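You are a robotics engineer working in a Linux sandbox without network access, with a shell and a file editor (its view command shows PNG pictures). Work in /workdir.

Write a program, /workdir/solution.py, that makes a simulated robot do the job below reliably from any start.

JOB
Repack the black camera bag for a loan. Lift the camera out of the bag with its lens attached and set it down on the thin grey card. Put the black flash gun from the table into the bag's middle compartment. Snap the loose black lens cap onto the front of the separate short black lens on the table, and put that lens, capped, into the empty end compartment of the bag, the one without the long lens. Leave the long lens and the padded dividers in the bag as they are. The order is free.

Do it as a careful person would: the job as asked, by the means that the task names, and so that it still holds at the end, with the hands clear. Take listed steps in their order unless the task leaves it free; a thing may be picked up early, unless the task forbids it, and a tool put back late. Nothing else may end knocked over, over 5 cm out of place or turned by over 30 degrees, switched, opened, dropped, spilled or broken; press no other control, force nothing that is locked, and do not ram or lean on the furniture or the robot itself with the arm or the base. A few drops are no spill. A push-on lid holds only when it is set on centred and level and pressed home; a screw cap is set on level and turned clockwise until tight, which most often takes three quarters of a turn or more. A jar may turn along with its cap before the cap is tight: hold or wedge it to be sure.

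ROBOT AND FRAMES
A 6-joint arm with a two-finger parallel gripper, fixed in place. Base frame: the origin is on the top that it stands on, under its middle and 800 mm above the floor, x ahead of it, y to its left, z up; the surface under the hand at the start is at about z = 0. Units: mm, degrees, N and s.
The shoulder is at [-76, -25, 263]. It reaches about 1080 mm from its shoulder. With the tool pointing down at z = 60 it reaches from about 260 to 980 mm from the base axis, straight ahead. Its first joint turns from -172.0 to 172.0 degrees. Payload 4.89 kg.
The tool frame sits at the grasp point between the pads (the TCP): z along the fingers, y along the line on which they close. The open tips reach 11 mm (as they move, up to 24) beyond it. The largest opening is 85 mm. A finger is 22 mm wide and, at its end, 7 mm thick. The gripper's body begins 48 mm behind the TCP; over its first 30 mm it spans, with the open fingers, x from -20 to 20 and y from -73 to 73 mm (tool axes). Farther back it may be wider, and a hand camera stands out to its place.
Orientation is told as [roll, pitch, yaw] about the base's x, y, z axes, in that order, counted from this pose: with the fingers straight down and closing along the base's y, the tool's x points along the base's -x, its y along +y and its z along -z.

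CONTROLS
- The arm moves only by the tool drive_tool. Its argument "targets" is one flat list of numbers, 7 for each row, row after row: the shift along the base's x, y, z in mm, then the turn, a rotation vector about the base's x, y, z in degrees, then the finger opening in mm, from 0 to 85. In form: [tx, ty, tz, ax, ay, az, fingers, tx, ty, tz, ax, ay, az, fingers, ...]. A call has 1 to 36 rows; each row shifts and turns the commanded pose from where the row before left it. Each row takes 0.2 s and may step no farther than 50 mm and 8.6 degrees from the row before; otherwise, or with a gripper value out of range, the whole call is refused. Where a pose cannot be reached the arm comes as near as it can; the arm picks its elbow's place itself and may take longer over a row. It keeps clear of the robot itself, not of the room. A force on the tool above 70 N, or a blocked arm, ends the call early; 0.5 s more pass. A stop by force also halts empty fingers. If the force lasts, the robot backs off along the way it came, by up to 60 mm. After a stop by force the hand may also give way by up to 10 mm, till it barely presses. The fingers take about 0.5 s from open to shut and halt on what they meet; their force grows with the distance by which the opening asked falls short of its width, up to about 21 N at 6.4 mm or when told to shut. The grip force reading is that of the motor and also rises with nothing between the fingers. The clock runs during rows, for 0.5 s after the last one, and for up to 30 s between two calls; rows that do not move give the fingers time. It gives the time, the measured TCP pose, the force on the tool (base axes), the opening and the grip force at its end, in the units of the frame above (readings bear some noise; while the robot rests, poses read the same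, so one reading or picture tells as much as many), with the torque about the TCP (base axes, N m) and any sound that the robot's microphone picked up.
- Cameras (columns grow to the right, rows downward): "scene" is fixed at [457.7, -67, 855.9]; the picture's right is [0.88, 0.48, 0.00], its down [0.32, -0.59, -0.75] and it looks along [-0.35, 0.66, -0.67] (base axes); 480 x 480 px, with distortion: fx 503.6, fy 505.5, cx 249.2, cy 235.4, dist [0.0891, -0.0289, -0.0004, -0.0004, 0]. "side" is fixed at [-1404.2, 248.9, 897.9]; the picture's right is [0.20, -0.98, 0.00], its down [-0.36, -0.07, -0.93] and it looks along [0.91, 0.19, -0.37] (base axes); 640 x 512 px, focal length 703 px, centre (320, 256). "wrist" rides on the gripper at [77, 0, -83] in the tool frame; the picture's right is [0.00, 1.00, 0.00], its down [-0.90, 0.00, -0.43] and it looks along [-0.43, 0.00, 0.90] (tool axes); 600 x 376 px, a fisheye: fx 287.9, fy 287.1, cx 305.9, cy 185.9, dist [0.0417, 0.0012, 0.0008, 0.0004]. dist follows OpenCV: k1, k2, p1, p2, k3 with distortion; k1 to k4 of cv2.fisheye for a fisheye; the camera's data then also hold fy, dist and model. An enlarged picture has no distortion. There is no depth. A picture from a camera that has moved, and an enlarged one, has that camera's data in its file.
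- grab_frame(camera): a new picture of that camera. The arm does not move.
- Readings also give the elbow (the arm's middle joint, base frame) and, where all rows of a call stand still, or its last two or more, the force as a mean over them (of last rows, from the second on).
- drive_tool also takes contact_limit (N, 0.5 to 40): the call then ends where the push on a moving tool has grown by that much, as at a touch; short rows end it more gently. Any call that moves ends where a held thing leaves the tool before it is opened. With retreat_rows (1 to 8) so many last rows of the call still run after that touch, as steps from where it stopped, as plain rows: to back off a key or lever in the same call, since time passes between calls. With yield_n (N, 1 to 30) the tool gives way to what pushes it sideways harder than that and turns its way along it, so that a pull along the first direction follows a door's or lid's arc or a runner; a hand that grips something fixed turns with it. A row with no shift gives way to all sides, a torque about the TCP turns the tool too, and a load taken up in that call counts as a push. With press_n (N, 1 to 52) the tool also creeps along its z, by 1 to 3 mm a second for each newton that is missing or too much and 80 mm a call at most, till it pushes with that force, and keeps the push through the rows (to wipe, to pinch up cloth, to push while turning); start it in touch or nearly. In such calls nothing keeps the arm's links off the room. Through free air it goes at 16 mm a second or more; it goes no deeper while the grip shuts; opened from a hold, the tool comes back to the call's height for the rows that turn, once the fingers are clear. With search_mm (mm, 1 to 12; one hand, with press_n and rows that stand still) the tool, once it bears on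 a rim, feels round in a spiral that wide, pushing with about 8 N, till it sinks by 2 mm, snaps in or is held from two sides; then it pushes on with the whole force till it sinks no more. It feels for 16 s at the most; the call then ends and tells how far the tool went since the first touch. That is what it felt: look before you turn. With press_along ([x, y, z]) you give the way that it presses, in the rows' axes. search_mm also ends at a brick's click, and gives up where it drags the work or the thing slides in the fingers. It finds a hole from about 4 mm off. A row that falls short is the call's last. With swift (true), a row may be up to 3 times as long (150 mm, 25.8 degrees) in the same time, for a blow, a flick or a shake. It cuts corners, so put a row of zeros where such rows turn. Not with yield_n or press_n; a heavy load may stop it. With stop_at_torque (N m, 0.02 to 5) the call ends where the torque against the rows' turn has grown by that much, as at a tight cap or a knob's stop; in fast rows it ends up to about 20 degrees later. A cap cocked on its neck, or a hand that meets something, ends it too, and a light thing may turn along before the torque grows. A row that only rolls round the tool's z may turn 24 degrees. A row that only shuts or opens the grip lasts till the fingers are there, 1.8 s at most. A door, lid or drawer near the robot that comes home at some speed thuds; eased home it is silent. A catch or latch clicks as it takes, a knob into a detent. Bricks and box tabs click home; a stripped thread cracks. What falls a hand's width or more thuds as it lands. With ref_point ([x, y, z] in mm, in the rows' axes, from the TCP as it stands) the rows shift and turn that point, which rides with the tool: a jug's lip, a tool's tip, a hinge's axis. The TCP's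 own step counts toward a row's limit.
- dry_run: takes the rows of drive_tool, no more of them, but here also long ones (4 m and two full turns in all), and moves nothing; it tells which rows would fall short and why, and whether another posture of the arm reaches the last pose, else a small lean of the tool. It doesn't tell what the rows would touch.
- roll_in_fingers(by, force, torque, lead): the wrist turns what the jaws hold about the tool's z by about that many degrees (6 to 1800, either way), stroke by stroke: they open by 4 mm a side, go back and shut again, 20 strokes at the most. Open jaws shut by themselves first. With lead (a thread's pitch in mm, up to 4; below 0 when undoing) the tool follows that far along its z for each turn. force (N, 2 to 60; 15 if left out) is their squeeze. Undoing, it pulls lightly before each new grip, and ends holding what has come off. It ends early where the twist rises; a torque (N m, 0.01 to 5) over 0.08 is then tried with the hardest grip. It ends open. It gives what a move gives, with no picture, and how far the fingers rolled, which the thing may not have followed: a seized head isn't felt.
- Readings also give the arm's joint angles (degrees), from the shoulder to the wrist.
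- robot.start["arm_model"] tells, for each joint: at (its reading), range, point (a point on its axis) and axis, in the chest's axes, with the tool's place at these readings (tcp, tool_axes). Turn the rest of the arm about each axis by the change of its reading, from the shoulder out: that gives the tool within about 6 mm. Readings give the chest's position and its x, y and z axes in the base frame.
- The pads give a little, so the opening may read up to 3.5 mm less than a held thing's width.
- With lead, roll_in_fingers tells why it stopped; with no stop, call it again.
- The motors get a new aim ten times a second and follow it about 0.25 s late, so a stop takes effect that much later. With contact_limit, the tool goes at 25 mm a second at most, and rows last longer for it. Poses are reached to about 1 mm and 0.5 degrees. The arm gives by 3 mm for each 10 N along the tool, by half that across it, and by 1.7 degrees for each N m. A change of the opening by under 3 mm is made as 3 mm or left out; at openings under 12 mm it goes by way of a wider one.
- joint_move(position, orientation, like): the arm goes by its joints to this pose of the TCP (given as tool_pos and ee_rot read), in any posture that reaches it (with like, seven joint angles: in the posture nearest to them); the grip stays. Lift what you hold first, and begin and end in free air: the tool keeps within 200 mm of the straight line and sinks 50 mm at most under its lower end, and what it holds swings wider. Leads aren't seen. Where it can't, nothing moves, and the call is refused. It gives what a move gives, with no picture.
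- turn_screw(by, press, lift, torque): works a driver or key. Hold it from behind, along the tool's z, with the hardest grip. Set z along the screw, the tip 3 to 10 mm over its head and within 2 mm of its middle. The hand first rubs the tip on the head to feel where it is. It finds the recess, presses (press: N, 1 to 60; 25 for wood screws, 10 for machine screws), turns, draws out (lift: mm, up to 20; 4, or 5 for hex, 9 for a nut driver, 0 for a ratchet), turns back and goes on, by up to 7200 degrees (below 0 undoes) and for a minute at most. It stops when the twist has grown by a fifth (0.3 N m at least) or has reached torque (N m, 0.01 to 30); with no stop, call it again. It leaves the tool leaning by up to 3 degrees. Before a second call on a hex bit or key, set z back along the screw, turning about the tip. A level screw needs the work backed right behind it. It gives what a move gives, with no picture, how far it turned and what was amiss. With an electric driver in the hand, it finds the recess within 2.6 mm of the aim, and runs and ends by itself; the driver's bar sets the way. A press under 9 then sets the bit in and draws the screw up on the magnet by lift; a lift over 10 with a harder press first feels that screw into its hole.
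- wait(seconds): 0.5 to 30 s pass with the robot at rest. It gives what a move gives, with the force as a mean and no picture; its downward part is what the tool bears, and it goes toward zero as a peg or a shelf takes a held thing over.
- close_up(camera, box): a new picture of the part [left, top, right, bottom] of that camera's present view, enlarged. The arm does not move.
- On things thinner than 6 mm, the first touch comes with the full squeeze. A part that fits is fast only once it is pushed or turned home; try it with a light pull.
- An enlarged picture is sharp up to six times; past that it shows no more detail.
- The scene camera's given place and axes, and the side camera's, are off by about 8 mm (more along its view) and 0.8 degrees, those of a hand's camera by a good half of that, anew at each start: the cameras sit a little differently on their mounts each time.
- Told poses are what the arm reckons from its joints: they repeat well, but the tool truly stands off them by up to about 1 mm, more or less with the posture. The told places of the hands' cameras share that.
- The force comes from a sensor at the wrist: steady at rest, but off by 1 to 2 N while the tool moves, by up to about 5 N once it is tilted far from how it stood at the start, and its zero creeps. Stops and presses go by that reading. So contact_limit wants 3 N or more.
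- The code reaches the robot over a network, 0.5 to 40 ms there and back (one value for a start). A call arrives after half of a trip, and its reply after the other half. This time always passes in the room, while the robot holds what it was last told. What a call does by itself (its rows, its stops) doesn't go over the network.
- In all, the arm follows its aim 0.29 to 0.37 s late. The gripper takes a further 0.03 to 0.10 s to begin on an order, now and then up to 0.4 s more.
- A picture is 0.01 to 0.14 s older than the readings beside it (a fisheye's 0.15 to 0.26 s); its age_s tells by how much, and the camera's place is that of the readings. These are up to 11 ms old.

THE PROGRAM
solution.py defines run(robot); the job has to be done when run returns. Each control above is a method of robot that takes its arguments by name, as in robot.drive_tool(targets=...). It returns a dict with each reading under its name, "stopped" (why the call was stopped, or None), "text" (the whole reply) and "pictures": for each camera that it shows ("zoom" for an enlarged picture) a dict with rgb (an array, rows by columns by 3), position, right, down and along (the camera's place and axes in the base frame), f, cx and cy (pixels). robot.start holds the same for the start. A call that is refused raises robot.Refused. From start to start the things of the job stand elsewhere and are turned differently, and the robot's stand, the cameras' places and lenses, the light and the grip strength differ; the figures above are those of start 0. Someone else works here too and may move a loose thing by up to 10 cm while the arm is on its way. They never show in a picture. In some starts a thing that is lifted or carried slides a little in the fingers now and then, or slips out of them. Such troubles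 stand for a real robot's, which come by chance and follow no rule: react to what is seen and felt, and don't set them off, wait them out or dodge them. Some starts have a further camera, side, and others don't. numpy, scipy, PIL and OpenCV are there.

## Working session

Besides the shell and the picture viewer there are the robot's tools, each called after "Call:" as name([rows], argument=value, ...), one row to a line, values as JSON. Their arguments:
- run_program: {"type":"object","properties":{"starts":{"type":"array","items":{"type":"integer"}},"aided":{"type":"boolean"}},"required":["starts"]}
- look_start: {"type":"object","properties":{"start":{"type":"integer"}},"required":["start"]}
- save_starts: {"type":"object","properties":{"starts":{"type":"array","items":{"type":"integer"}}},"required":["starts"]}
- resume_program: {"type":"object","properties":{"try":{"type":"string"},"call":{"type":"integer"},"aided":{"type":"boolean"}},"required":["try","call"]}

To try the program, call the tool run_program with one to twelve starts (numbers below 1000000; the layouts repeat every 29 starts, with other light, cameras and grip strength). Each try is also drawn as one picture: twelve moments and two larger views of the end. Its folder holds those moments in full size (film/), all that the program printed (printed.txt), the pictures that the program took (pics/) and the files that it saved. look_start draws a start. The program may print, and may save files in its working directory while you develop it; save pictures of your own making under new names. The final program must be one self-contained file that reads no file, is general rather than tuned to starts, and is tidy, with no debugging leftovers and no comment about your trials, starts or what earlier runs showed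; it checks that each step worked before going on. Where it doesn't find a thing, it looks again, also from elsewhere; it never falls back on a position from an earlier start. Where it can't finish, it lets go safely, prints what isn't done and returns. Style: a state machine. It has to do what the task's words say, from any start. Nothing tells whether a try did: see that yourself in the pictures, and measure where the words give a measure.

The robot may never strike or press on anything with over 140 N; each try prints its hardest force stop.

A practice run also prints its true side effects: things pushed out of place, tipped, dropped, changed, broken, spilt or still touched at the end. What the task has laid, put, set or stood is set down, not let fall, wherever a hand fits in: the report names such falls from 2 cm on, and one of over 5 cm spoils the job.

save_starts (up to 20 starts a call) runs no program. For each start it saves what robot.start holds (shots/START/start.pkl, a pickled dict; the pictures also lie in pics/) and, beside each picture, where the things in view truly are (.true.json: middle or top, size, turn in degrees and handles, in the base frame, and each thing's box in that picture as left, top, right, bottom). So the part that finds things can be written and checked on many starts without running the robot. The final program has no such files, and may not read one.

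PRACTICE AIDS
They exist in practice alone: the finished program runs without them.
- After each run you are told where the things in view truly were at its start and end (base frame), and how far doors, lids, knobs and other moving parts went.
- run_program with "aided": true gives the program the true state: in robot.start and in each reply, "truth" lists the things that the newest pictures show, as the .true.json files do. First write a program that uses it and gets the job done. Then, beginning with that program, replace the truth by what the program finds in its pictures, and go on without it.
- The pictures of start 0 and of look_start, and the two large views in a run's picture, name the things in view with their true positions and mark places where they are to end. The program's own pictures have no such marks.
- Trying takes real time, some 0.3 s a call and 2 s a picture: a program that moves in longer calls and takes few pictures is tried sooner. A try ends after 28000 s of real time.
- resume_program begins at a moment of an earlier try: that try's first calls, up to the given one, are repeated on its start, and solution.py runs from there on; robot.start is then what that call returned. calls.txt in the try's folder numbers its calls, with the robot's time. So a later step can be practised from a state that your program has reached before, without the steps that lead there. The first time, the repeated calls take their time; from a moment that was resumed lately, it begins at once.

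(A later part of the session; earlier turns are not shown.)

```bash
cd /workdir && ls && ls dev runs | head -100 && wc -l dev/main.py && sed -n 1,400p dev/main.py
```

```text
dev
pics
runs
shots
solution.py
start0
dev:
bagplan.npy
cloud.npy
cloud2.npy
cloud3.npy
d1.py
d2.py
e1.py
e2.py
e3.py
e4.py
e5.py
e6.py
e7.py
e8.py
geo.py
lib.py
lib2.py
main.py
ml.py
mont.py
mounts.pkl
p1.py
p2.py
plan.txt
t1.py
t2.py
t3.py
t4.py
t5.py
t6.py
t7.py
t8.py
t9.py
tail.py
tb.py
tc.py
to.py
tp.py
ts.py
views.pkl

runs:
003_start0
004_start0
005_start0
006_start0
007_start0
008_start0
009_start0
010_start0
011_start0
011_start10
011_start13
012_start0
013_start0
014_start0
015_start1
015_start10
015_start13
015_start14
015_start2
015_start7
1018 dev/main.py
"""Repack a camera bag: cap onto the short lens, camera onto the grey card, lens and flash gun into the bag.

Everything is found with the wrist camera, by fitting the things' outlines against the white table and a
plan of the bag to its inside. The camera's mounting error is solved for from those same sightings.

A pose of the hand is [x, y, z, yaw, lean]; a positive lean tips the fingers toward the wrist camera's side.
A place of a thing is [x, y, z, yaw]. Units are mm, degrees and N.
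"""
import math
from collections import namedtuple
from enum import Enum, auto

import cv2
import numpy as np
from scipy import ndimage
from scipy.optimize import least_squares, minimize
from scipy.spatial.transform import Rotation


class Setback(Exception):
    """A step didn't work out."""


# ---------------------------------------------------------------- geometry

def spin(angle):
    c, s = math.cos(math.radians(angle)), math.sin(math.radians(angle))
    return np.array([[c, -s, 0.0], [s, c, 0.0], [0.0, 0.0, 1.0]])


def placed(points, place):
    """Points of a thing's own frame in the base frame."""
    return np.asarray(points, float) @ spin(place[3]).T + place[:3]


def nearest_turn(angle, reference):
    return reference + (angle - reference + 180) % 360 - 180


def apart(a, b):
    return math.hypot(a[0] - b[0], a[1] - b[1])


def over(place, z):
    return np.array([place[0], place[1], z], float)


def block(xs, ys, zs, bevel=0.0):
    corners = np.array([(x, y, z) for x in xs for y in ys for z in zs], float)
    inward = np.sign(corners.mean(0) - corners) * bevel
    return np.vstack([corners + inward * (1 - axis) for axis in np.eye(3)])


def drum(radius, bottom, top):
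    angles = np.linspace(0, 2 * math.pi, 48, endpoint=False)
    return np.array([(radius * math.cos(a), radius * math.sin(a), z) for a in angles for z in (bottom, top)])


# ---------------------------------------------------------------- the things

# parts: convex pieces; tones: brightness relative to the table; girth: range of the largest circle
# inside its silhouette; yaws: headings from which a fit is started.
Shape = namedtuple('Shape', 'name parts tones girth yaws')
DARK, GREY = (0.0, 0.33), (0.3, 0.75)
LENS_HEIGHT, CAP_HEIGHT = 84, 5
CAP = Shape('lens cap', [drum(30.1, 0, 4)], DARK, (20, 42), [0])
LENS = Shape('short lens', [drum(30.2, 60, LENS_HEIGHT), drum(33.2, 31, 64), drum(29.5, 6, 40)], DARK, (22, 55), [0])
CAPPED_LENS = LENS._replace(parts=[drum(30.2, 60, LENS_HEIGHT + 4), *LENS.parts[1:]])
FLASH = Shape('flash gun', [block((-40, 20), (-19, 19), (0, 60), 3.5), block((26, 75), (-15, 15), (4, 56), 3.5),
                            block((-44, 48), (-13, 13), (8, 52), 1)], DARK, (14, 55), range(0, 360, 30))
CARD = Shape('grey card', [block((-90, 90), (-65, 65), (0, 2))], GREY, (40, 80), range(0, 180, 30))

# The bag's frame: origin under the middle compartment, x toward the back wall, y toward the long lens.
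# BAG_PLAN is its inside as seen from BAG_VIEWPOINT, dark to light, drawn at the height of the dividers'
# tops; rows run along x and columns along y.
BAG_PLAN = np.array([[' .:+#'.index(mark) for mark in row] for row in (
    '....:+::.     :++:...............:##: .:###',
    '....::..    .:+:. ............... .##...+##',
    '+::.....    ::...::::+++++++:::... :#+...##',
    '#:..... .   ...:+++#########++:.    :#: ..#',
    ':....      .:++++:::::::::::...      +#....',
    '....  .  .:++::............: .       .++...',
    '..   .  .:::....   ..     .+:.        .#: .',
    '.. .   .::...::      ...  :#+.         :+..',
    '      ..... .##   ......  +##.        ..:: ',
    '            .##. ......  .:##.  ....  ...:.',
    '            .##:  .      .:##.        ..:.:',
    '            .##:  ...   ..:##.        ..:..',
    '             ##:    . ....:##:       ...:. ',
    '             ##+         .:##+       ..::. ',
    '.            ###.        .:##+       ..:+: ',
    '.            +##.        .:###      ...:+. ',
    '.            :##:        .:###       ..:+. ',
    '.            .##:        .:###.      .::+. ',
    '.            .##+  ..    .:+##.     ..::+. ',
    '.             ##+ ..:.   .:+##.     ..:::. ',
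    '.             +##  ..     :+##.     ...::. ',
    '.             :#:         .:#+       ..::. ',
    '.              :           .:.       ...:. ',
    ':.     ....:...........::. .:.:::.......:. ',
    ':::...::::::::..::.... .::...:::::::::.... ',
    '.::+:++++++++:::::.     .:+::::++++++++::. ',
    ' ..:++++++++++++++:      :+++++########+:. ',
    '. ..:++++++++++++++      :###########+::.  ',
    '..  .::+:+++++++#++.     .##########++:.   ',
)], np.float32)
PLAN_CELL, DIVIDER_TOP = 8, 142
BAG_VIEWPOINT = (10, -25, 470)
BAG_OUTLINE = [(-152, -5), (-137, 96), (-92, 168), (27, 215), (120, 215), (171, 99), (171, -11), (105, -251),
               (48, -260), (-70, -245), (-115, -180)]
BAG_HEIGHT = 300
CAMERA_DOT = np.array([-13, 13.5, 133])  # the orange dot on the camera's grip, in the bag's frame

# Poses of the hand in the bag's frame.
CAMERA_GRIP = np.array([-38.5, 0, 132, -90, 0])
CAMERA_WAY_OUT = [(-40, 0, 265, -90, 0), (-55, -25, 350, -90, 3), (-75, -45, 368, -90, 3)]
LENS_WAY_IN = [(18, -92, 345, -66, -3), (20, -88, 300, -66, -12), (26, -90, 205, -72, -21),
               (28, -94, 160, -77, -22), (19, -107, 122, -71, -16), (14, -111, 104, -72, -14)]
FLASH_WAY_IN = [(0, -22, 335, 4, 0), (6, -8, 260, 4, -10), (12, -2.5, 160, 4, -12)]

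# A load in the hand: how far it hangs below the TCP, the range of its width, and its points in the tool frame.
Load = namedtuple('Load', 'name hang widths points')
HELD_CAP = Load(CAP.name, 20, (57, 63), None)
HELD_LENS = Load(LENS.name, 80, (58, 70), None)
HELD_FLASH = Load(FLASH.name, 100, (34, 42), None)
HELD_CAMERA = Load('camera', 122, (59, 71), block((-48, 46), (-40, 105), (-5, 122)))


# ---------------------------------------------------------------- the arm

FINGERS_DOWN = np.diag([-1.0, 1.0, -1.0])
BASE_AXIS = np.array([60.0, 0.0])
WRIST_CAMERA = np.array([77.0, 0.0, -83.0])
OPEN, SHUT = 85.0, 0.0
# The hand as balls in the tool frame: x, y, z, radius.
HAND_BALLS = np.array([(0, 38, 5, 18), (0, -38, 5, 18), (0, 52, -45, 24), (0, -52, -45, 24),
                       (80, 0, -97, 22), (-40, 0, -100, 20), (0, 0, -150, 45)], float)


def hand_axes(yaw, lean):
    return Rotation.from_euler('ZY', [yaw, lean], degrees=True).as_matrix() @ FINGERS_DOWN


def hand_pose(point, yaw, lean, offset=(0, 0, 0)):
    """The pose that brings a point of the tool frame (offset) to a point of the base frame."""
    return np.array([*(np.asarray(point[:3], float) - hand_axes(yaw, lean) @ offset), yaw, lean])


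def raised(pose, rise):
    return pose + np.array([0, 0, rise, 0, 0])


def backed_off(pose, distance):
    return hand_pose(pose, pose[3], pose[4], (0, 0, distance))


def tip_length(opening):
    """How far the finger tips reach beyond the TCP."""
    return math.sqrt(57.5 ** 2 - (opening / 2 - 5.7) ** 2) - 33


def bearing(point):
    return math.degrees(math.atan2(point[1] - BASE_AXIS[1], point[0] - BASE_AXIS[0]))


def posture(pose):
    """Whether the pose is too far (1), too near (-1) or in reach (0), and the last joint's angle there."""
    side, _, along = hand_axes(pose[3], pose[4]).T
    wrist = pose[:3] - 242 * along - (*BASE_AXIS, 263)
    swing = math.atan2(wrist[1], wrist[0]) - math.asin(134 / max(math.hypot(*wrist[:2]), 134))
    outward, across = spin(math.degrees(swing)).T[:2]
    link = np.cross(across, along)
    link /= np.linalg.norm(link)
    out, up = (wrist + 100 * link) @ outward, wrist[2] + 100 * link[2]
    span = math.hypot(out, up)
    roll = math.degrees(math.atan2(np.cross(link, side) @ along, side @ link))
    roll = nearest_turn(roll, math.degrees(swing) - pose[3])
    if span > 810:
        return 1, roll
    upper_arm = math.atan2(up, out) + math.acos(min(1.0, (425 ** 2 + span ** 2 - 392 ** 2) / (850 * span)))
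    return (-1 if out < 160 or math.degrees(upper_arm) > 103 else 0), roll


def reachable(pose):
    amiss, roll = posture(pose)
    return not amiss and abs(roll) < 171


def into_reach(pose):
    """The pose, shifted toward or away from the base until the arm reaches it."""
    pose = np.array(pose, float)
    outward = spin(bearing(pose))[:2, 0]
    for _ in range(150):
        amiss = posture(pose)[0]
        if not amiss:
            break
        pose[:2] -= 2 * amiss * outward
    return pose


def unwound(pose):
    """The same pose with the yaw that keeps the last joint in its range."""
    pose = np.array(pose, float)
    for _ in range(2):
        roll = posture(pose)[1]
        pose[3] += roll - np.clip(nearest_turn(roll, 0), -170, 170)
    return pose


class Arm:
    """Moves the hand along straight lines and watches what it holds."""

    def __init__(self, robot):
        self.robot = robot
        self.reply = robot.start
        self.opening = OPEN
        self.load = None
        self.heard = ''
        self.resync()

    @property
    def tcp(self):
        return np.array(self.reply['tool_pos'], float)

    @property
    def tool(self):
        return Rotation.from_euler('xyz', self.reply['ee_rot'], degrees=True).as_matrix() @ FINGERS_DOWN

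    @property
    def gap(self):
        return float(np.clip(self.reply['opening'], SHUT, OPEN))

    def resync(self):
        """Take the measured pose as the commanded one."""
        self.axes = self.tool
        yaw, lean, _ = Rotation.from_matrix(self.axes @ FINGERS_DOWN).as_euler('ZYX', degrees=True)
        joints = self.reply['joint angles']
        self.pose = np.array([*self.tcp, nearest_turn(yaw, joints[0] - joints[-1]), lean])

    def drive(self, poses, **options):
        """One row for each pose. False if a touch or a force ended the move."""
        rows = []
        for pose in poses:
            axes = hand_axes(pose[3], pose[4])
            turn = Rotation.from_matrix(axes @ self.axes.T).as_rotvec(degrees=True)
            rows.append([*(pose[:3] - self.pose[:3]), *turn, self.opening])
            self.pose, self.axes = np.array(pose, float), axes
        for first in range(0, len(rows), 36):
            self.reply = self.robot.drive_tool(targets=np.ravel(rows[first:first + 36]).tolist(), **options)
            lines = self.reply['text'].split('\n')
            self.heard += ' '.join(line for line in lines if line.startswith('heard'))
            short = 'out of reach' in self.reply['text']
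            if self.reply['stopped'] or short:
                self.resync()
            if self.load and not self.load.widths[0] < self.gap < self.load.widths[1]:
                name, self.load = self.load.name, None
                self.resync()
                raise Setback(f'the {name} slipped out of the fingers')
            if short:
                raise Setback('a pose was out of reach')
            if self.reply['stopped']:
                return False
        return True

    def line(self, poses, pace):
        steps, start = [], self.pose
        for pose in poses:
            change = pose - start
            count = math.ceil(max(np.linalg.norm(change[:3]) / pace, math.hypot(*change[3:]) / min(7, pace / 2), 0.5))
            steps += [start + change * (i + 1) / count for i in range(count)]
            start = pose
        return steps

    def move(self, *poses, pace=None):
        """Through free air, bending the way where it would leave the arm's reach."""
        steps = [into_reach(step) for step in self.line(poses, pace or (25 if self.load else 40))]
        if not self.drive(self.line(steps, 45) + steps[-1:] * 2):
            raise Setback('the hand ran into something')

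    def feel(self, *poses, force, pace=5):
        """Slowly, as far as the first touch. True if there was one."""
        return not self.drive(self.line(poses, pace), contact_limit=force)

    def rest(self):
        self.drive([self.pose] * 2)

    def fingers(self, opening):
        self.opening, self.load = opening, None
        self.rest()

    def grip(self, load):
        self.fingers(SHUT)
        if not load.widths[0] < self.gap < load.widths[1]:
            raise Setback(f'the fingers missed the {load.name}')
        self.load = load

    def press(self, force):
        self.drive([self.pose] * 5, press_n=force)


# ---------------------------------------------------------------- seeing

class View:
    """A picture of the wrist camera. mount is that camera's error: a shift and a turn in its own axes."""

    def __init__(self, picture, mount, arm):
        self.picture, self.mount = picture, mount
        self.origin = np.array(picture['position'], float)
        self.axes = np.column_stack([picture[key] for key in ('right', 'down', 'along')])
        light = np.asarray(picture['rgb'], np.float32).mean(2) ** 2
        grey = np.sqrt(cv2.GaussianBlur(light, (0, 0), 0.6))
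        self.tone = grey / np.percentile(grey, 90)
        self.free = np.zeros(grey.shape, np.uint8)
        self.free[3:-3, 3:-3] = 1
        half, tip = arm.gap / 2, tip_length(arm.gap)
        profile = ((half - 4, tip + 4), (half + 16, tip + 4), (half + 38, tip - 50), (76, -70), (10, -66),
                   (half - 4, tip - 45))
        screens = [np.array([(x, side * y, z) for x in (-17, 17) for y, z in profile]) for side in (-1, 1)]
        if arm.load and arm.load.points is not None:
            screens.append(arm.load.points)
        for points in screens:
            pixels = self.project(points @ arm.tool.T + arm.tcp)
            cv2.fillConvexPoly(self.free, cv2.convexHull(pixels.astype(np.int32)), 0)

    def camera(self, mount=None):
        mount = self.mount if mount is None else mount
        turn = Rotation.from_rotvec(mount[3:], degrees=True).as_matrix()
        return self.origin + self.axes @ mount[:3], self.axes @ turn

    def local(self, points):
        origin, axes = self.camera()
        return (np.asarray(points, float) - origin) @ axes

    def at_height(self, ray, z, mount=None):
        """Where a ray, given in the camera's axes, comes to a height."""
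        origin, axes = self.camera(mount)
        ray = axes @ ray
        return origin + ray * (z - origin[2]) / ray[2]

    def flat(self, points):
        """Points as a camera without distortion would show them."""
        q = self.local(points)
        return (300 * q[:, :2] / np.maximum(q[:, 2:], 1)).astype(np.float32)

    def project(self, points):
        picture, q = self.picture, self.local(points)
        if picture.get('model') == 'fisheye':
            radius = np.hypot(q[..., 0], q[..., 1]) + 1e-9
            angle = np.arctan2(radius, q[..., 2])
            scale = angle * np.polyval([*picture['dist'][3::-1], 1], angle ** 2) / radius
        else:
            scale = 1 / np.maximum(q[..., 2], 1)
        focal = picture['f'], picture.get('fy', picture['f'])
        return q[..., :2] * scale[..., None] * focal + (picture['cx'], picture['cy'])

    def sample(self, pixels):
        """The brightness at these pixels, and whether the hand leaves them free."""
        maps = pixels[..., 0].astype(np.float32), pixels[..., 1].astype(np.float32)
        return cv2.remap(self.tone, *maps, cv2.INTER_LINEAR), cv2.remap(self.free, *maps, cv2.INTER_NEAREST) > 0

    def plan(self, z, half, cell, yaw=0):
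        """The picture laid onto a level grid under the camera."""
        steps = np.arange(-half, half + cell / 2, cell)
        grid = np.stack(np.broadcast_arrays(steps[:, None], steps[None, :], 0.0), -1)
        grid = placed(grid, np.array([*self.origin[:2], z, yaw]))
        return (grid, *self.sample(self.project(grid)))


def outline(view, shape, place):
    """Points of the shape that lie on its silhouette, with their pixels and outward normals."""
    hulls = []
    for part in shape.parts:
        flat = view.flat(placed(part, place))
        order = cv2.convexHull(flat, returnPoints=False)[:, 0]
        hulls.append((part[order], flat[order]))
    points, ahead = [], []
    for corners, hull in hulls:
        ring = np.vstack([corners, corners[:1]])
        run = np.r_[0, np.cumsum(np.linalg.norm(np.diff(ring, axis=0), axis=1))]
        at = np.arange(1.0, run[-1] - 1, 3.0)
        here, there = (np.column_stack([np.interp(s, run, axis) for axis in ring.T]) for s in (at, at + 0.3))
        bare = [all(other is hull or cv2.pointPolygonTest(other, spot, False) < 0 for _, other in hulls)
                for spot in view.flat(placed(here, place)).tolist()]
        points.append(here[bare])
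        ahead.append(there[bare])
    points = np.vstack(points)
    pixels = view.project(placed(points, place))
    along = view.project(placed(np.vstack(ahead), place)) - pixels
    return points, pixels, along[:, ::-1] * (1, -1) / (np.linalg.norm(along, axis=1, keepdims=True) + 1e-9)


def find_edges(view, shape, place, span):
    """Steps from the thing's tone to a lighter one, within span pixels of its expected silhouette.

    Returns the shape's points that have one, the steps' pixels and normals, the share of the silhouette
    that is in view, and the share of that which lies right on a step.
    """
    points, pixels, normals = outline(view, shape, place)
    steps = np.arange(-span - 3, span + 3.25, 0.5)
    tone, free = view.sample(pixels[:, None] + steps[:, None] * normals[:, None])
```

```bash
cd /workdir && sed -n 400,1020p dev/main.py; cat dev/tail.py
```

```text
    tone, free = view.sample(pixels[:, None] + steps[:, None] * normals[:, None])
    inner, outer = np.minimum(tone[:, :-12], tone[:, 2:-10]), np.minimum(tone[:, 10:-2], tone[:, 12:])
    likely = (inner > shape.tones[0] - 0.05) & (inner < shape.tones[1] + 0.1) & (outer > np.maximum(0.38, 1.2 * inner))
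    rise = (tone[:, 8:-4] - tone[:, 4:-8]) * (likely & free[:, :-12] & free[:, 12:])
    best = np.argmax(rise * (1 - 0.3 * np.abs(steps[6:-6]) / span), axis=1)
    rows, near = np.arange(len(points))[:, None], best[:, None] + np.arange(2, 11)
    slope = np.maximum(tone[rows, near + 1] ** 2 - tone[rows, near - 1] ** 2, 0) ** 2
    offset = (slope * steps[near]).sum(1) / (slope.sum(1) + 1e-9)
    found = rise.max(1) > 0.06
    visible = free[:, span * 2:-span * 2].all(1)
    slack = max(1.3, 0.8 * view.picture['f'] / np.linalg.norm(view.local(place[:3])))
    support = np.sum(found & visible & (np.abs(offset) < slack)) / max(visible.sum(), 1)
    return points[found], (pixels + offset[:, None] * normals)[found], normals[found], visible.mean(), support


Fit = namedtuple('Fit', 'place visible support')


def fit(view, shape, place, spans=(10, 10, 6, 4, 3, 3), lifted=False):
    """Slide and turn the shape until its silhouette lies on the picture's edges."""
    place = np.array(place, float)
    nudges = np.eye(4)[[True, True, lifted, len(shape.yaws) > 1]]
    for span in spans:
        points, pixels, normals, visible, _ = find_edges(view, shape, place, span)
        if len(points) < 10:
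            return Fit(place, visible, 0.0)
        error, *nudged = (((view.project(placed(points, place + nudge)) - pixels) * normals).sum(1)
                          for nudge in (0, *nudges))
        slopes = (np.array(nudged) - error).T
        change = np.zeros(len(nudges))
        for _ in range(4):
            weighted = slopes.T / (1 + ((error + slopes @ change) / (0.3 * span)) ** 2)
            change = -np.linalg.solve(weighted @ slopes + 0.02 * np.eye(len(nudges)), weighted @ error)
        place += change @ nudges
    return Fit(place, *find_edges(view, shape, place, 3)[3:])


def top_of(shape):
    return max(part[:, 2].max() for part in shape.parts)


def blobs(view, shape):
    """Middles of the patches on the white table that have about the shape's tone and size."""
    cell = 4
    grid, tone, free = view.plan(top_of(shape) / 2, 800, cell)
    labels, count = ndimage.label(ndimage.binary_opening(free & (tone > 0.7), iterations=2))
    if not count:
        return []
    sizes = np.bincount(labels.ravel())[1:]
    white = np.isin(labels, 1 + np.flatnonzero(sizes > 0.15 * sizes.max())).astype(np.uint8)
    table = cv2.fillConvexPoly(np.zeros_like(white), cv2.convexHull(cv2.findNonZero(white)), 1) > 0
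    patches = table & free & (tone > shape.tones[0]) & (tone < shape.tones[1])
    depth = cell * ndimage.distance_transform_edt(ndimage.binary_closing(patches, iterations=2))
    smooth = ndimage.gaussian_filter(depth, 1.5)
    peaks = (smooth == ndimage.maximum_filter(smooth, 9)) & (depth > shape.girth[0]) & (depth < shape.girth[1])
    return [point for point in grid[peaks] if 250 < apart(point, BASE_AXIS) < 1120]


def has_tone(view, shape, place):
    """Whether the inside of the silhouette is mostly as dark as the thing."""
    _, pixels, _ = outline(view, shape, place)
    middle = pixels.mean(0)
    tone, free = view.sample(middle + (pixels - middle) * np.array([0.3, 0.55, 0.8])[:, None, None])
    return free.any() and np.mean((tone[free] > shape.tones[0]) & (tone[free] < shape.tones[1] + 0.07)) > 0.65


def detect(view, shape):
    """The place of the thing anywhere in the picture, or None."""
    fits = [fit(view, shape, (x, y, 0, yaw)) for x, y, _ in blobs(view, shape) for yaw in shape.yaws]
    fits = [f for f in fits if f.visible * f.support > 0.66 and has_tone(view, shape, f.place)]
    return max(fits, key=lambda f: f.visible * f.support).place if fits else None


def match_bag(view):
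    """The bag's place at which its plan is most like the picture, and that likeness (up to 1)."""
    best = -1.0, None
    for yaw in range(0, 360, 6):
        grid, tone, free = view.plan(DIVIDER_TOP, 520, PLAN_CELL, yaw)
        tone = np.where(free, np.minimum(tone, 1), 0.3).astype(np.float32)
        scores = cv2.matchTemplate(tone, BAG_PLAN, cv2.TM_CCOEFF_NORMED)
        i, j = np.unravel_index(np.argmax(scores), scores.shape)
        if scores[i, j] > best[0]:
            best = scores[i, j], np.r_[grid[i + BAG_PLAN.shape[0] // 2, j + BAG_PLAN.shape[1] // 2, :2], yaw]
    xs, ys = ((np.arange(3 * n) - (3 * n - 1) / 2) * PLAN_CELL / 3 for n in BAG_PLAN.shape)
    cells = np.stack(np.broadcast_arrays(xs[:, None], ys[None, :], DIVIDER_TOP), -1)

    def unlikeness(guess):
        tone, free = (cv2.resize(layer.astype(np.float32), BAG_PLAN.shape[::-1], interpolation=cv2.INTER_AREA)
                      for layer in view.sample(view.project(placed(cells, np.insert(guess, 2, 0)))))
        seen = free > 0.99
        return -np.corrcoef(tone[seen], BAG_PLAN[seen])[0, 1] if seen.mean() > 0.4 else 0.0

    simplex = best[1] + np.vstack([np.zeros(3), 3 * np.eye(3)])
    result = minimize(unlikeness, best[1], method='Nelder-Mead',
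                      options={'initial_simplex': simplex, 'xatol': 0.1, 'fatol': 1e-3})
    return np.insert(result.x, 2, 0), -result.fun


def orange_dot(view, z):
    """Where the one small orange spot of an enlarged picture lies at this height, or None."""
    rgb = cv2.GaussianBlur(np.asarray(view.picture['rgb'], np.float32), (0, 0), 2)
    warmth = (rgb[..., 0] - rgb[..., 2]) / (rgb.sum(2) + 60)
    warmth -= np.median(warmth)
    labels, _ = ndimage.label(warmth > max(0.12, 0.6 * warmth.max()))
    if warmth.max() < 0.15:
        return None
    rows, columns = np.nonzero(labels == labels.flat[np.argmax(warmth)])
    picture = view.picture
    ray = np.array([columns.mean() - picture['cx'], rows.mean() - picture['cy'], picture['f']])
    return view.at_height(ray, z)


class Eyes:
    """Keeps track of the things on the table and of the wrist camera's mounting error."""

    def __init__(self, robot, arm):
        self.robot, self.arm = robot, arm
        self.mount = np.zeros(6)
        self.shapes = {shape.name: shape for shape in (CAP, LENS, CARD, FLASH)}
        self.places = {}
        self.sightings = {}
        self.pairs = []
        self.last = None

    def view(self):
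        return View(self.robot.grab_frame(camera='wrist')['pictures']['wrist'], self.mount, self.arm)

    def enlarge(self, view, point, half):
        height, width = view.tone.shape
        u, v = np.clip(view.project(point), half, (width - half, height - half)).astype(int).tolist()
        reply = self.robot.close_up(camera='wrist', box=[u - half, v - half, u + half, v + half])
        return View(reply['pictures']['zoom'], self.mount, self.arm)

    def look(self, wanted=None):
        """Take a picture and note the things in it. The wanted one is forgotten if it isn't seen."""
        view = self.last = self.view()
        for name, shape in self.shapes.items():
            if self.arm.load and self.arm.load.name == name:
                continue
            place = None
            if name in self.places:
                near = fit(view, shape, self.places[name])
                least = (0.3, 0.55) if name == wanted else (0.8, 0.75)
                if near.visible > least[0] and near.support > least[1] and has_tone(view, shape, near.place):
                    place = near.place
            if place is None:
                place = detect(view, shape)
            if place is not None:
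                self.note(view, shape, place)
            elif name == wanted:
                self.places.pop(name, None)
        return view

    def note(self, view, shape, place):
        height = 0.7 * top_of(shape)
        ray = view.local(place[:3] + (0, 0, height))
        if fit(view, shape, place, spans=()).support > 0.8:
            earlier = self.sightings.setdefault(shape.name, [])
            self.pairs += [(other, (view, ray), height) for other in earlier[-4:]]
            earlier.append((view, ray))
            self.calibrate()
        self.places[shape.name] = np.array([*view.at_height(ray, height)[:2], 0, place[3]])

    def forget(self, name):
        self.places.pop(name, None)
        self.sightings.pop(name, None)

    def calibrate(self):
        """Find the mounting error at which sightings of one thing agree; a thing that was moved is an outlier."""
        def gaps(mount):
            return np.array([(a.at_height(ray_a, z, mount) - b.at_height(ray_b, z, mount))[:2]
                             / (0.1 + 0.001 * (np.linalg.norm(ray_a) + np.linalg.norm(ray_b)))
                             for (a, ray_a), (b, ray_b), z in self.pairs]).reshape(-1, 2)

        start = gaps(np.zeros(6))
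        slopes = np.stack([gaps(nudge) - start for nudge in np.eye(6)], -1)
        prior = np.diag(1 / np.array([5, 5, 6, 0.4, 0.4, 0.4]) ** 2)
        mount = np.zeros(6)
        for scale in (20, 10, 5, 3, 2, 2):
            weights = 1 / (1 + np.sum((start + slopes @ mount) ** 2, 1) / scale ** 2) ** 2
            weighted = slopes * weights[:, None, None]
            mount = -np.linalg.solve(np.einsum('nki,nkj->ij', weighted, slopes) + prior,
                                     np.einsum('nki,nk->i', weighted, start))
        self.mount[:] = mount


# ---------------------------------------------------------------- the job

class State(Enum):
    SURVEY = auto()
    PICK_CAP = auto()
    SEAT_CAP = auto()
    PRESS_CAP = auto()
    CENTRE_CAP = auto()
    LIFT_CAMERA = auto()
    SET_CAMERA = auto()
    PICK_LENS = auto()
    STOW_LENS = auto()
    PICK_FLASH = auto()
    STOW_FLASH = auto()
    FINISH = auto()


Part = namedtuple('Part', 'words states')
PARTS = [Part('finding the bag and the things', (State.SURVEY,)),
         Part('snapping the cap onto the short lens', (State.PICK_CAP, State.SEAT_CAP, State.PRESS_CAP, State.CENTRE_CAP)),
         Part('setting the camera on the grey card', (State.LIFT_CAMERA, State.SET_CAMERA)),
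         Part('putting the capped lens into the bag', (State.PICK_LENS, State.STOW_LENS)),
         Part('putting the flash gun into the bag', (State.PICK_FLASH, State.STOW_FLASH))]
ANY_YAW = [(yaw, 0) for yaw in range(-330, 331, 15)]


class Job:
    def __init__(self, robot):
        self.robot = robot
        self.arm = Arm(robot)
        self.eyes = Eyes(robot, self.arm)
        self.bag = None
        self.camera_out = None
        self.way_up = []
        self.way_back = []
        self.setbacks = {}

    # -- getting about

    def in_bag(self, *poses):
        """Poses of the bag's frame in the base frame."""
        return [unwound([*placed(pose[:3], self.bag), pose[3] + self.bag[3], pose[4]]) for pose in poses]

    def from_bag(self, point):
        """The level distance of a point from the bag, negative within it."""
        if self.bag is None:
            return 0.0
        corners = placed([(x, y, 0) for x, y in BAG_OUTLINE], self.bag)[:, :2].astype(np.float32)
        return -cv2.pointPolygonTest(corners, (float(point[0]), float(point[1])), True)

    def posts(self, ignore):
        """What stands on the table, as upright posts: x, y, radius, height."""
        places = {name: place for name, place in self.eyes.places.items() if name != ignore}
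        posts = []
        if LENS.name in places:
            posts.append((*places[LENS.name][:2], 34, LENS_HEIGHT + CAP_HEIGHT))
        if FLASH.name in places:
            posts += [(x, y, 28, 60) for x, y, _ in placed([(-25, 0, 0), (15, 0, 0), (55, 0, 0)], places[FLASH.name])]
        if self.camera_out is not None:
            posts += [(x, y, 50, 125) for x, y, _ in placed([(0, 0, 0), (0, 65, 0)], self.camera_out)]
        return posts

    def room(self, pose, ignore):
        """How far the hand and its load stay from the bag and the other things at a pose."""
        balls = HAND_BALLS
        if self.arm.load is HELD_CAMERA:
            balls = np.vstack([balls, (0, 0, 75, 48), (0, 70, 65, 38)])
        least = math.inf
        for centre, radius in zip(balls[:, :3] @ hand_axes(pose[3], pose[4]).T + pose[:3], balls[:, 3]):
            gaps = [(apart(centre, post) - post[2], post[3]) for post in self.posts(ignore)]
            for level, height in gaps + [(self.from_bag(centre), BAG_HEIGHT)]:
                least = min(least, max(level, centre[2] - height) - radius)
        return least

    def travel(self, goal):
        """Up, across and down, no higher than the way calls for."""
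        start, load = self.arm.pose, self.arm.load
        near_bag = min(self.from_bag(pose) for pose in np.linspace(start, goal, 12)) < 125
        tallest = max([post[3] for post in self.posts(load and load.name)], default=0)
        height = max(start[2], goal[2], tallest + 35 + (load.hang if load else 24))
        if near_bag and (apart(start, goal) > 40 or abs(start[3] - goal[3]) > 10):
            height = max(height, BAG_HEIGHT + 40)
        self.arm.move(raised(start, height - start[2]), raised(goal, height - goal[2]), goal)

    def look_down(self, point, turn, lean=10):
        """Bring the wrist camera to a point, with the hand turned so far from the arm's heading."""
        self.travel(into_reach(hand_pose(point, bearing(point) + turn, lean, WRIST_CAMERA)))

    def sweep(self, heading):
        """Pictures from high over the table, first at this bearing and then farther and farther from it."""
        for offset, radius, turn in ((0, 660, -90), (-25, 660, -90), (25, 660, -90), (0, 520, 90), (-12, 800, -150),
                                     (-55, 640, -90), (55, 640, -90), (-90, 640, -90), (90, 640, -90)):
            angle = np.clip(heading + offset, -145, 160)
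            self.look_down((*(BASE_AXIS + radius * spin(angle)[:2, 0]), 600), turn)
            yield self.eyes.look()

    def search(self, shape):
        """Look for a thing from high up and from several sides."""
        for _ in self.sweep(bearing(self.bag) + 8):
            if shape.name in self.eyes.places:
                return
        raise Setback(f'the {shape.name} is nowhere to be seen')

    def approach(self, shape, stations, options):
        """Go to look at a thing from close by. Returns the option that was chosen.

        stations(place, option) gives the poses to look from and to work at. Of the options that are in
        reach, the one with the most room and the least turning is taken; their own cost comes last.
        """
        def merit(option):
            poses = stations(guess, option)
            room = min(self.room(pose, shape.name) for pose in poses)
            return min(room, 35) - 0.03 * abs(poses[0][3] - self.arm.pose[3]) - option[-1]

        for _ in range(4):
            if shape.name not in self.eyes.places:
                self.search(shape)
            guess = self.eyes.places[shape.name]
            possible = [option for option in options if all(map(reachable, stations(guess, option)))]
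< truncated lines 306-322 >
...and')
        return place

    def measure_bag(self, lead):
        """Look into the bag from its viewpoint. Returns that view, or None if no bag is there."""
        for _ in range(4):
            point = placed(BAG_VIEWPOINT, lead)
            self.look_down(point, -145, 25)
            view = self.eyes.look()
            lead, likeness = match_bag(view)
            if likeness < 0.55:
                return None
            if apart(placed(BAG_VIEWPOINT, lead), point) < 8:
                self.bag = lead
                return view if likeness > 0.7 else None
        return None

    def find_bag(self, heading):
        view = None if self.bag is None else self.measure_bag(self.bag)
        if view is not None:
            return view
        for high in self.sweep(heading):
            lead, likeness = match_bag(high)
            view = self.measure_bag(lead) if likeness > 0.52 else None
            if view is not None:
                return view
        raise Setback('the bag is nowhere to be seen')

    def look_into_bag(self):
        return self.find_bag(bearing(self.bag))

    def take(self, load, grip, way_up):
        """Lower the open fingers round a thing, grip it and lift it a little."""
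        self.way_up = way_up
        if self.arm.feel(grip, force=5) and self.arm.tcp[2] > grip[2] + 5:
            raise Setback(f'the fingers met something beside the {load.name}')
        self.arm.grip(load)
        self.eyes.forget(load.name)
        self.way_back = [*way_up[::-1], raised(grip, 25)]
        self.arm.move(raised(grip, 30), pace=10)

    def withdraw(self):
        """Go up by the way that the present step has laid out."""
        above = [pose for pose in self.way_up if pose[2] > self.arm.pose[2] + 3]
        self.way_up = []
        if above:
            self.arm.move(*above, pace=15)

    def let_go(self):
        """Set a held thing down where it came from, and get the hand clear."""
        if self.arm.load:
            self.withdraw()
            self.travel(self.way_back[0])
            self.way_up = self.way_back[::-1]
            self.arm.feel(*self.way_back, raised(self.way_back[-1], -35), force=5)
            self.arm.fingers(min(OPEN, self.arm.gap + 10))
        elif self.arm.opening == SHUT and self.arm.gap > 5:
            self.arm.fingers(min(OPEN, self.arm.gap + 10))
        self.withdraw()
        self.arm.fingers(OPEN)

    # -- the states

    def survey(self):
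        scene = self.robot.start['pictures']['scene']
        origin, along = np.array(scene['position']), np.array(scene['along'])
        self.find_bag(bearing(origin - along * origin[2] / along[2]) - 15)
        for shape in (CAP, LENS):
            if shape.name not in self.eyes.places:
                self.search(shape)
        middle = (self.eyes.places[CAP.name] + self.eyes.places[LENS.name]) / 2
        for turn in (-110, 70):
            self.look_down(over(middle, 440), turn)
            self.eyes.look()
        return State.PICK_CAP

    def pick_cap(self):
        def stations(place, option):
            return (hand_pose(over(place, 205), option[0], 0, WRIST_CAMERA - (10, 0, 0)),
                    hand_pose(over(place, tip_length(60) + 1), option[0], 0))

        self.eyes.shapes[LENS.name] = LENS
        self.arm.fingers(72)
        option = self.approach(CAP, stations, ANY_YAW)
        grip = stations(self.eyes.places[CAP.name], option)[1]
        self.way_up = [raised(grip, 100)]
        self.arm.move(raised(grip, 100), raised(grip, 85))
        if self.arm.feel(raised(grip, 5), force=5):
            raise Setback('the fingers met something beside the lens cap')
        self.arm.rest()
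        grip = stations(self.confirm(CAP), option)[1]
        if not self.arm.feel(raised(grip, 2), raised(grip, -12), force=3, pace=2):
            raise Setback('the fingers did not find the table')
        grip[2] = self.arm.tcp[2] + tip_length(60) - tip_length(72) + 1.2
        self.take(HELD_CAP, grip, self.way_up)
        return State.SEAT_CAP

    def seat_cap(self):
        def stations(place, option):
            return (hand_pose(over(place, LENS_HEIGHT + 150), option[0], 0, WRIST_CAMERA - (10, 0, 0)),
                    hand_pose(over(place, LENS_HEIGHT + HELD_CAP.hang), option[0], 0))

        option = self.approach(LENS, stations, ANY_YAW)
        tcp, tool = self.arm.tcp, self.arm.tool
        cap = fit(self.eyes.last, CAP, [*(tcp + tool @ (0, 0, HELD_CAP.hang)), 0], lifted=True)
        offset = (cap.place[:3] - tcp) @ tool
        self.dev('in hand', offset, cap[1:])
        if cap.support < 0.5 or abs(offset[2] - HELD_CAP.hang) > 4:
            raise Setback('the lens cap is askew in the fingers')
        seat = hand_pose(over(self.eyes.places[LENS.name], LENS_HEIGHT), option[0], 0, offset)
        self.way_up = [raised(seat, 45)]
        self.arm.move(raised(seat, 45), raised(seat, 8))
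        self.arm.resync()
        if not self.arm.feel(raised(seat, 5), raised(seat, -5), force=3, pace=1.5):
            raise Setback('the lens cap did not meet the lens')
        self.dev('on lens', self.arm.tcp - seat[:3])
        self.arm.fingers(76)
        self.eyes.shapes[LENS.name] = CAPPED_LENS
        self.withdraw()
        return State.PRESS_CAP

    def over_capped_lens(self):
        """Look at the capped lens from close above. Returns the pose at which shut fingers touch the cap."""
        def stations(place, option):
            touch = hand_pose(over(place, LENS_HEIGHT + CAP_HEIGHT + tip_length(SHUT)), option[0], 0)
            return raised(touch, 38), raised(touch, -22)

        option = self.approach(LENS, stations, ANY_YAW)
        self.way_up = [stations(self.eyes.places[LENS.name], option)[0]]
        return raised(self.way_up[0], -38)

    def press_cap(self):
        touch = self.over_capped_lens()
        self.arm.fingers(SHUT)
        self.arm.move(raised(touch, 12))
        if not self.arm.feel(raised(touch, -4), force=3, pace=2):
            self.eyes.shapes[LENS.name] = LENS
            raise Setback('the lens cap is not on the lens')
        for force in (12, 24, 36, 50):
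            if 'snap' not in self.arm.heard:
                self.arm.press(force)
                self.dev(force)
        self.arm.resync()
        self.dev('pressed', self.arm.tcp - touch[:3], self.arm.heard)
        self.withdraw()
        self.arm.fingers(OPEN)
        if 'snap' not in self.arm.heard:
            raise Setback('the lens cap did not snap on')
        return State.LIFT_CAMERA

    def centre_cap(self):
        """The cap is as wide as the barrel: closing the fingers on both, two ways, lines them up."""
        touch = self.over_capped_lens()
        turn = min((90, -90), key=lambda angle: abs(posture(touch + (0, 0, 0, angle, 0))[1]))
        for pose in (touch, touch + (0, 0, 0, turn, 0)):
            self.way_up = [raised(pose, 38)]
            self.arm.move(raised(pose, 38), raised(pose, 8))
            if self.arm.feel(raised(pose, -22), force=4):
                raise Setback('the fingers met something beside the short lens')
            self.arm.fingers(SHUT)
            self.dev('squeeze', self.arm.gap)
            self.arm.fingers(OPEN)
            self.withdraw()
        return State.PRESS_CAP

    def lift_camera(self):
        view = self.look_into_bag()
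        expected = placed(CAMERA_DOT, self.bag)
        dot = orange_dot(self.eyes.enlarge(view, expected, 45), expected[2])
        if dot is None or apart(dot, expected) > 25:
            raise Setback('the camera is not seen in its compartment')
        shift = np.r_[(dot - expected) @ spin(self.bag[3]), 0, 0]
        self.dev('dot', shift[:2], 'bag', self.bag)
        grip, *way = self.in_bag(CAMERA_GRIP + shift, *CAMERA_WAY_OUT)
        self.arm.fingers(77)
        self.way_up = way
        self.arm.move(raised(grip, 135), raised(grip, 40))
        self.take(HELD_CAMERA, grip, [raised(grip, 60), *way])
        self.withdraw()
        return State.SET_CAMERA

    def set_camera(self):
        def stations(place, option):
            yaw = nearest_turn(place[3] + option[0], bearing(place) - 10)
            rest = hand_pose(over(place, HELD_CAMERA.hang), yaw, 0, (0, 15, 0))
            return hand_pose(over(place, 340), yaw, 0, WRIST_CAMERA - (0, -15, 0)), rest

        options = [(side + skew, abs(skew) / 2) for side in (90, 270) for skew in range(-75, 91, 15)]
        option = self.approach(CARD, stations, options)
        rest = stations(self.eyes.places[CARD.name], option)[1]
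        self.way_up = [raised(rest, 120)]
        self.arm.move(raised(rest, 120), raised(rest, 30))
        rest = stations(self.confirm(CARD), option)[1]
        if not self.arm.feel(raised(rest, 22), raised(rest, -15), force=5, pace=3):
            raise Setback('the camera did not meet the card')
        self.dev('on card', self.arm.tcp - rest[:3])
        self.arm.fingers(OPEN)
        self.camera_out = np.array([*rest[:2], 0, rest[3]])
        self.withdraw()
        del self.eyes.shapes[CARD.name]
        view = self.eyes.look()
        expected = placed((-13.5, 25.5, 123), self.camera_out)
        dot = orange_dot(self.eyes.enlarge(view, expected, 45), expected[2])
        self.dev('dot out', dot is not None and (dot - expected) @ spin(rest[3]))
        return State.PICK_LENS

    def pick_lens(self):
        def stations(place, option):
            grip = hand_pose(over(place, 56), option[0], LENS_WAY_IN[-1][4], (0, 0, 19))
            return raised(grip, 95), grip

        self.eyes.enlarge(self.look_into_bag(), placed((15, -60, 90), self.bag), 100)
        option = self.approach(LENS, stations, ANY_YAW)
        self.arm.move(raised(stations(self.eyes.places[LENS.name], option)[1], 42))
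        look, grip = stations(self.confirm(LENS), option)
        self.take(HELD_LENS, grip, [look])
        return State.STOW_LENS

    def stow_lens(self):
        way = self.in_bag(*LENS_WAY_IN)
        self.way_up = []
        self.travel(way[0])
        self.way_up = way[::-1]
        self.arm.move(way[1], raised(way[2], 20), pace=15)
        if self.arm.feel(*way[2:], force=14):
            raise Setback('the short lens was held up on its way into the bag')
        if not self.arm.feel(raised(way[-1], -35), force=6, pace=2):
            raise Setback('the short lens did not meet the floor of the bag')
        self.dev('lens down', self.arm.tcp - way[-1][:3], self.arm.reply['contact_force'])
        self.arm.fingers(75)
        self.arm.move(*way[:2:-1], pace=6)
        self.withdraw()
        self.arm.fingers(OPEN)
        del self.eyes.shapes[LENS.name]
        return State.PICK_FLASH

    def pick_flash(self):
        def stations(place, option):
            yaw = nearest_turn(place[3] + 180, bearing(place) - 10)
            grip = hand_pose(placed((-4, 0, 45), place), yaw, option[0], (0, 0, 23))
            return backed_off(grip, 110), grip

        self.look_into_bag()
        option = self.approach(FLASH, stations, [(25, 0)])
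        self.arm.fingers(62)
        self.arm.move(backed_off(stations(self.eyes.places[FLASH.name], option)[1], 35))
        look, grip = stations(self.confirm(FLASH), option)
        self.take(HELD_FLASH, grip, [raised(grip, 70)])
        return State.STOW_FLASH

    def stow_flash(self):
        way = self.in_bag(*FLASH_WAY_IN)
        self.way_up = []
        self.travel(way[0])
        self.way_up = way[::-1]
        self.arm.move(*way[1:], pace=15)
        if not self.arm.feel(raised(way[-1], -60), force=4, pace=2.5):
            raise Setback('the flash gun did not meet the floor of the bag')
        self.dev('flash down', self.arm.tcp - way[-1][:3], self.arm.reply['contact_force'])
        self.arm.fingers(44)
        self.way_up = [backed_off(self.arm.pose, 45), *way[1::-1]]
        self.withdraw()
        del self.eyes.shapes[FLASH.name]
        self.arm.fingers(OPEN)
        self.eyes.enlarge(self.look_into_bag(), placed((15, -60, 90), self.bag), 100)
        return State.FINISH

    def dev(self, *values):
        print(*[np.round(v, 1 + isinstance(v, tuple)).tolist() if isinstance(v, (np.ndarray, tuple)) else v for v in values], end='; ')

    def recover(self, state):
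        """Get clear after a setback in a state. Returns the state to go on with."""
        for _ in range(3):
            try:
                self.let_go()
                break
            except Setback as trouble:
                print(f'While letting go: {trouble}')
        part = next(part for part in PARTS if state in part.states)
        self.setbacks[part] = self.setbacks.get(part, 0) + 1
        if self.setbacks[part] > 4:
            return State.FINISH
        if state in (State.PRESS_CAP, State.CENTRE_CAP) and self.eyes.shapes[LENS.name] is CAPPED_LENS:
            return State.CENTRE_CAP
        return part.states[0]

    def run(self):
        state = State.SURVEY
        while state is not State.FINISH:
            try:
                state = getattr(self, state.name.lower())()
            except (Setback, self.robot.Refused) as trouble:
                print(f'Setback in {state.name}: {trouble}')
                state = self.recover(state)


def run(robot):
    Job(robot).run()


import pickle, traceback
class Spy:
    def __init__(s, robot): s.r = robot; s.start = robot.start; s.Refused = robot.Refused; s.log = []; s.job = None; s.calls = []; s.truth = {}
    def __getattr__(s, name):
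        def call(**kw):
            r = getattr(s.r, name)(**kw)
            for t in r.get('truth', []): s.truth[t['name']] = t
            f = [fr.name for fr in traceback.extract_stack() if fr.name.upper() in State.__members__ or fr.name == 'recover']
            tag = f[-1] if f else ''
            if r.get('pictures'):
                pic = list(r['pictures'].values())[0]; a = s.job.arm
                s.log.append(dict(tag=f'{len(s.calls)+1} {tag}', pic=pic, pos=a.tcp, rot=a.tool, opening=a.gap, load=a.load and a.load.name, truth=dict(s.truth), mount=s.job.eyes.mount.copy(), places=dict(s.job.eyes.places), bag=s.job.bag))
                s.calls.append(f'{len(s.calls)+1} {tag} {name}')
            else:
                ex = [l[:110] for l in r['text'].split('\n') if not l.startswith(('time_s','tool_pos','ee_rot','contact_force','torque','opening','grip_force','joint angles','elbow','chest','joints allow'))]
                s.calls.append(f"{len(s.calls)+1} {tag} t={r.get('time_s')} n={len(kw.get('targets', []))//7} { {k: v for k, v in kw.items() if k != 'targets'} } p={r.get('tool_pos')} r={r.get('ee_rot')} F={r.get('contact_force')} w={r.get('opening')} {ex}")
            return r
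        return call
def run(robot):
    spy = Spy(robot); job = spy.job = Job(spy)
    try: job.run()
    except Exception: print(traceback.format_exc()[-700:])
    print('mount', job.eyes.mount.round(2))
    pickle.dump(spy.log, open('log.pkl', 'wb')); open('trace.txt', 'w').write('\n'.join(spy.calls)+'\n')
```

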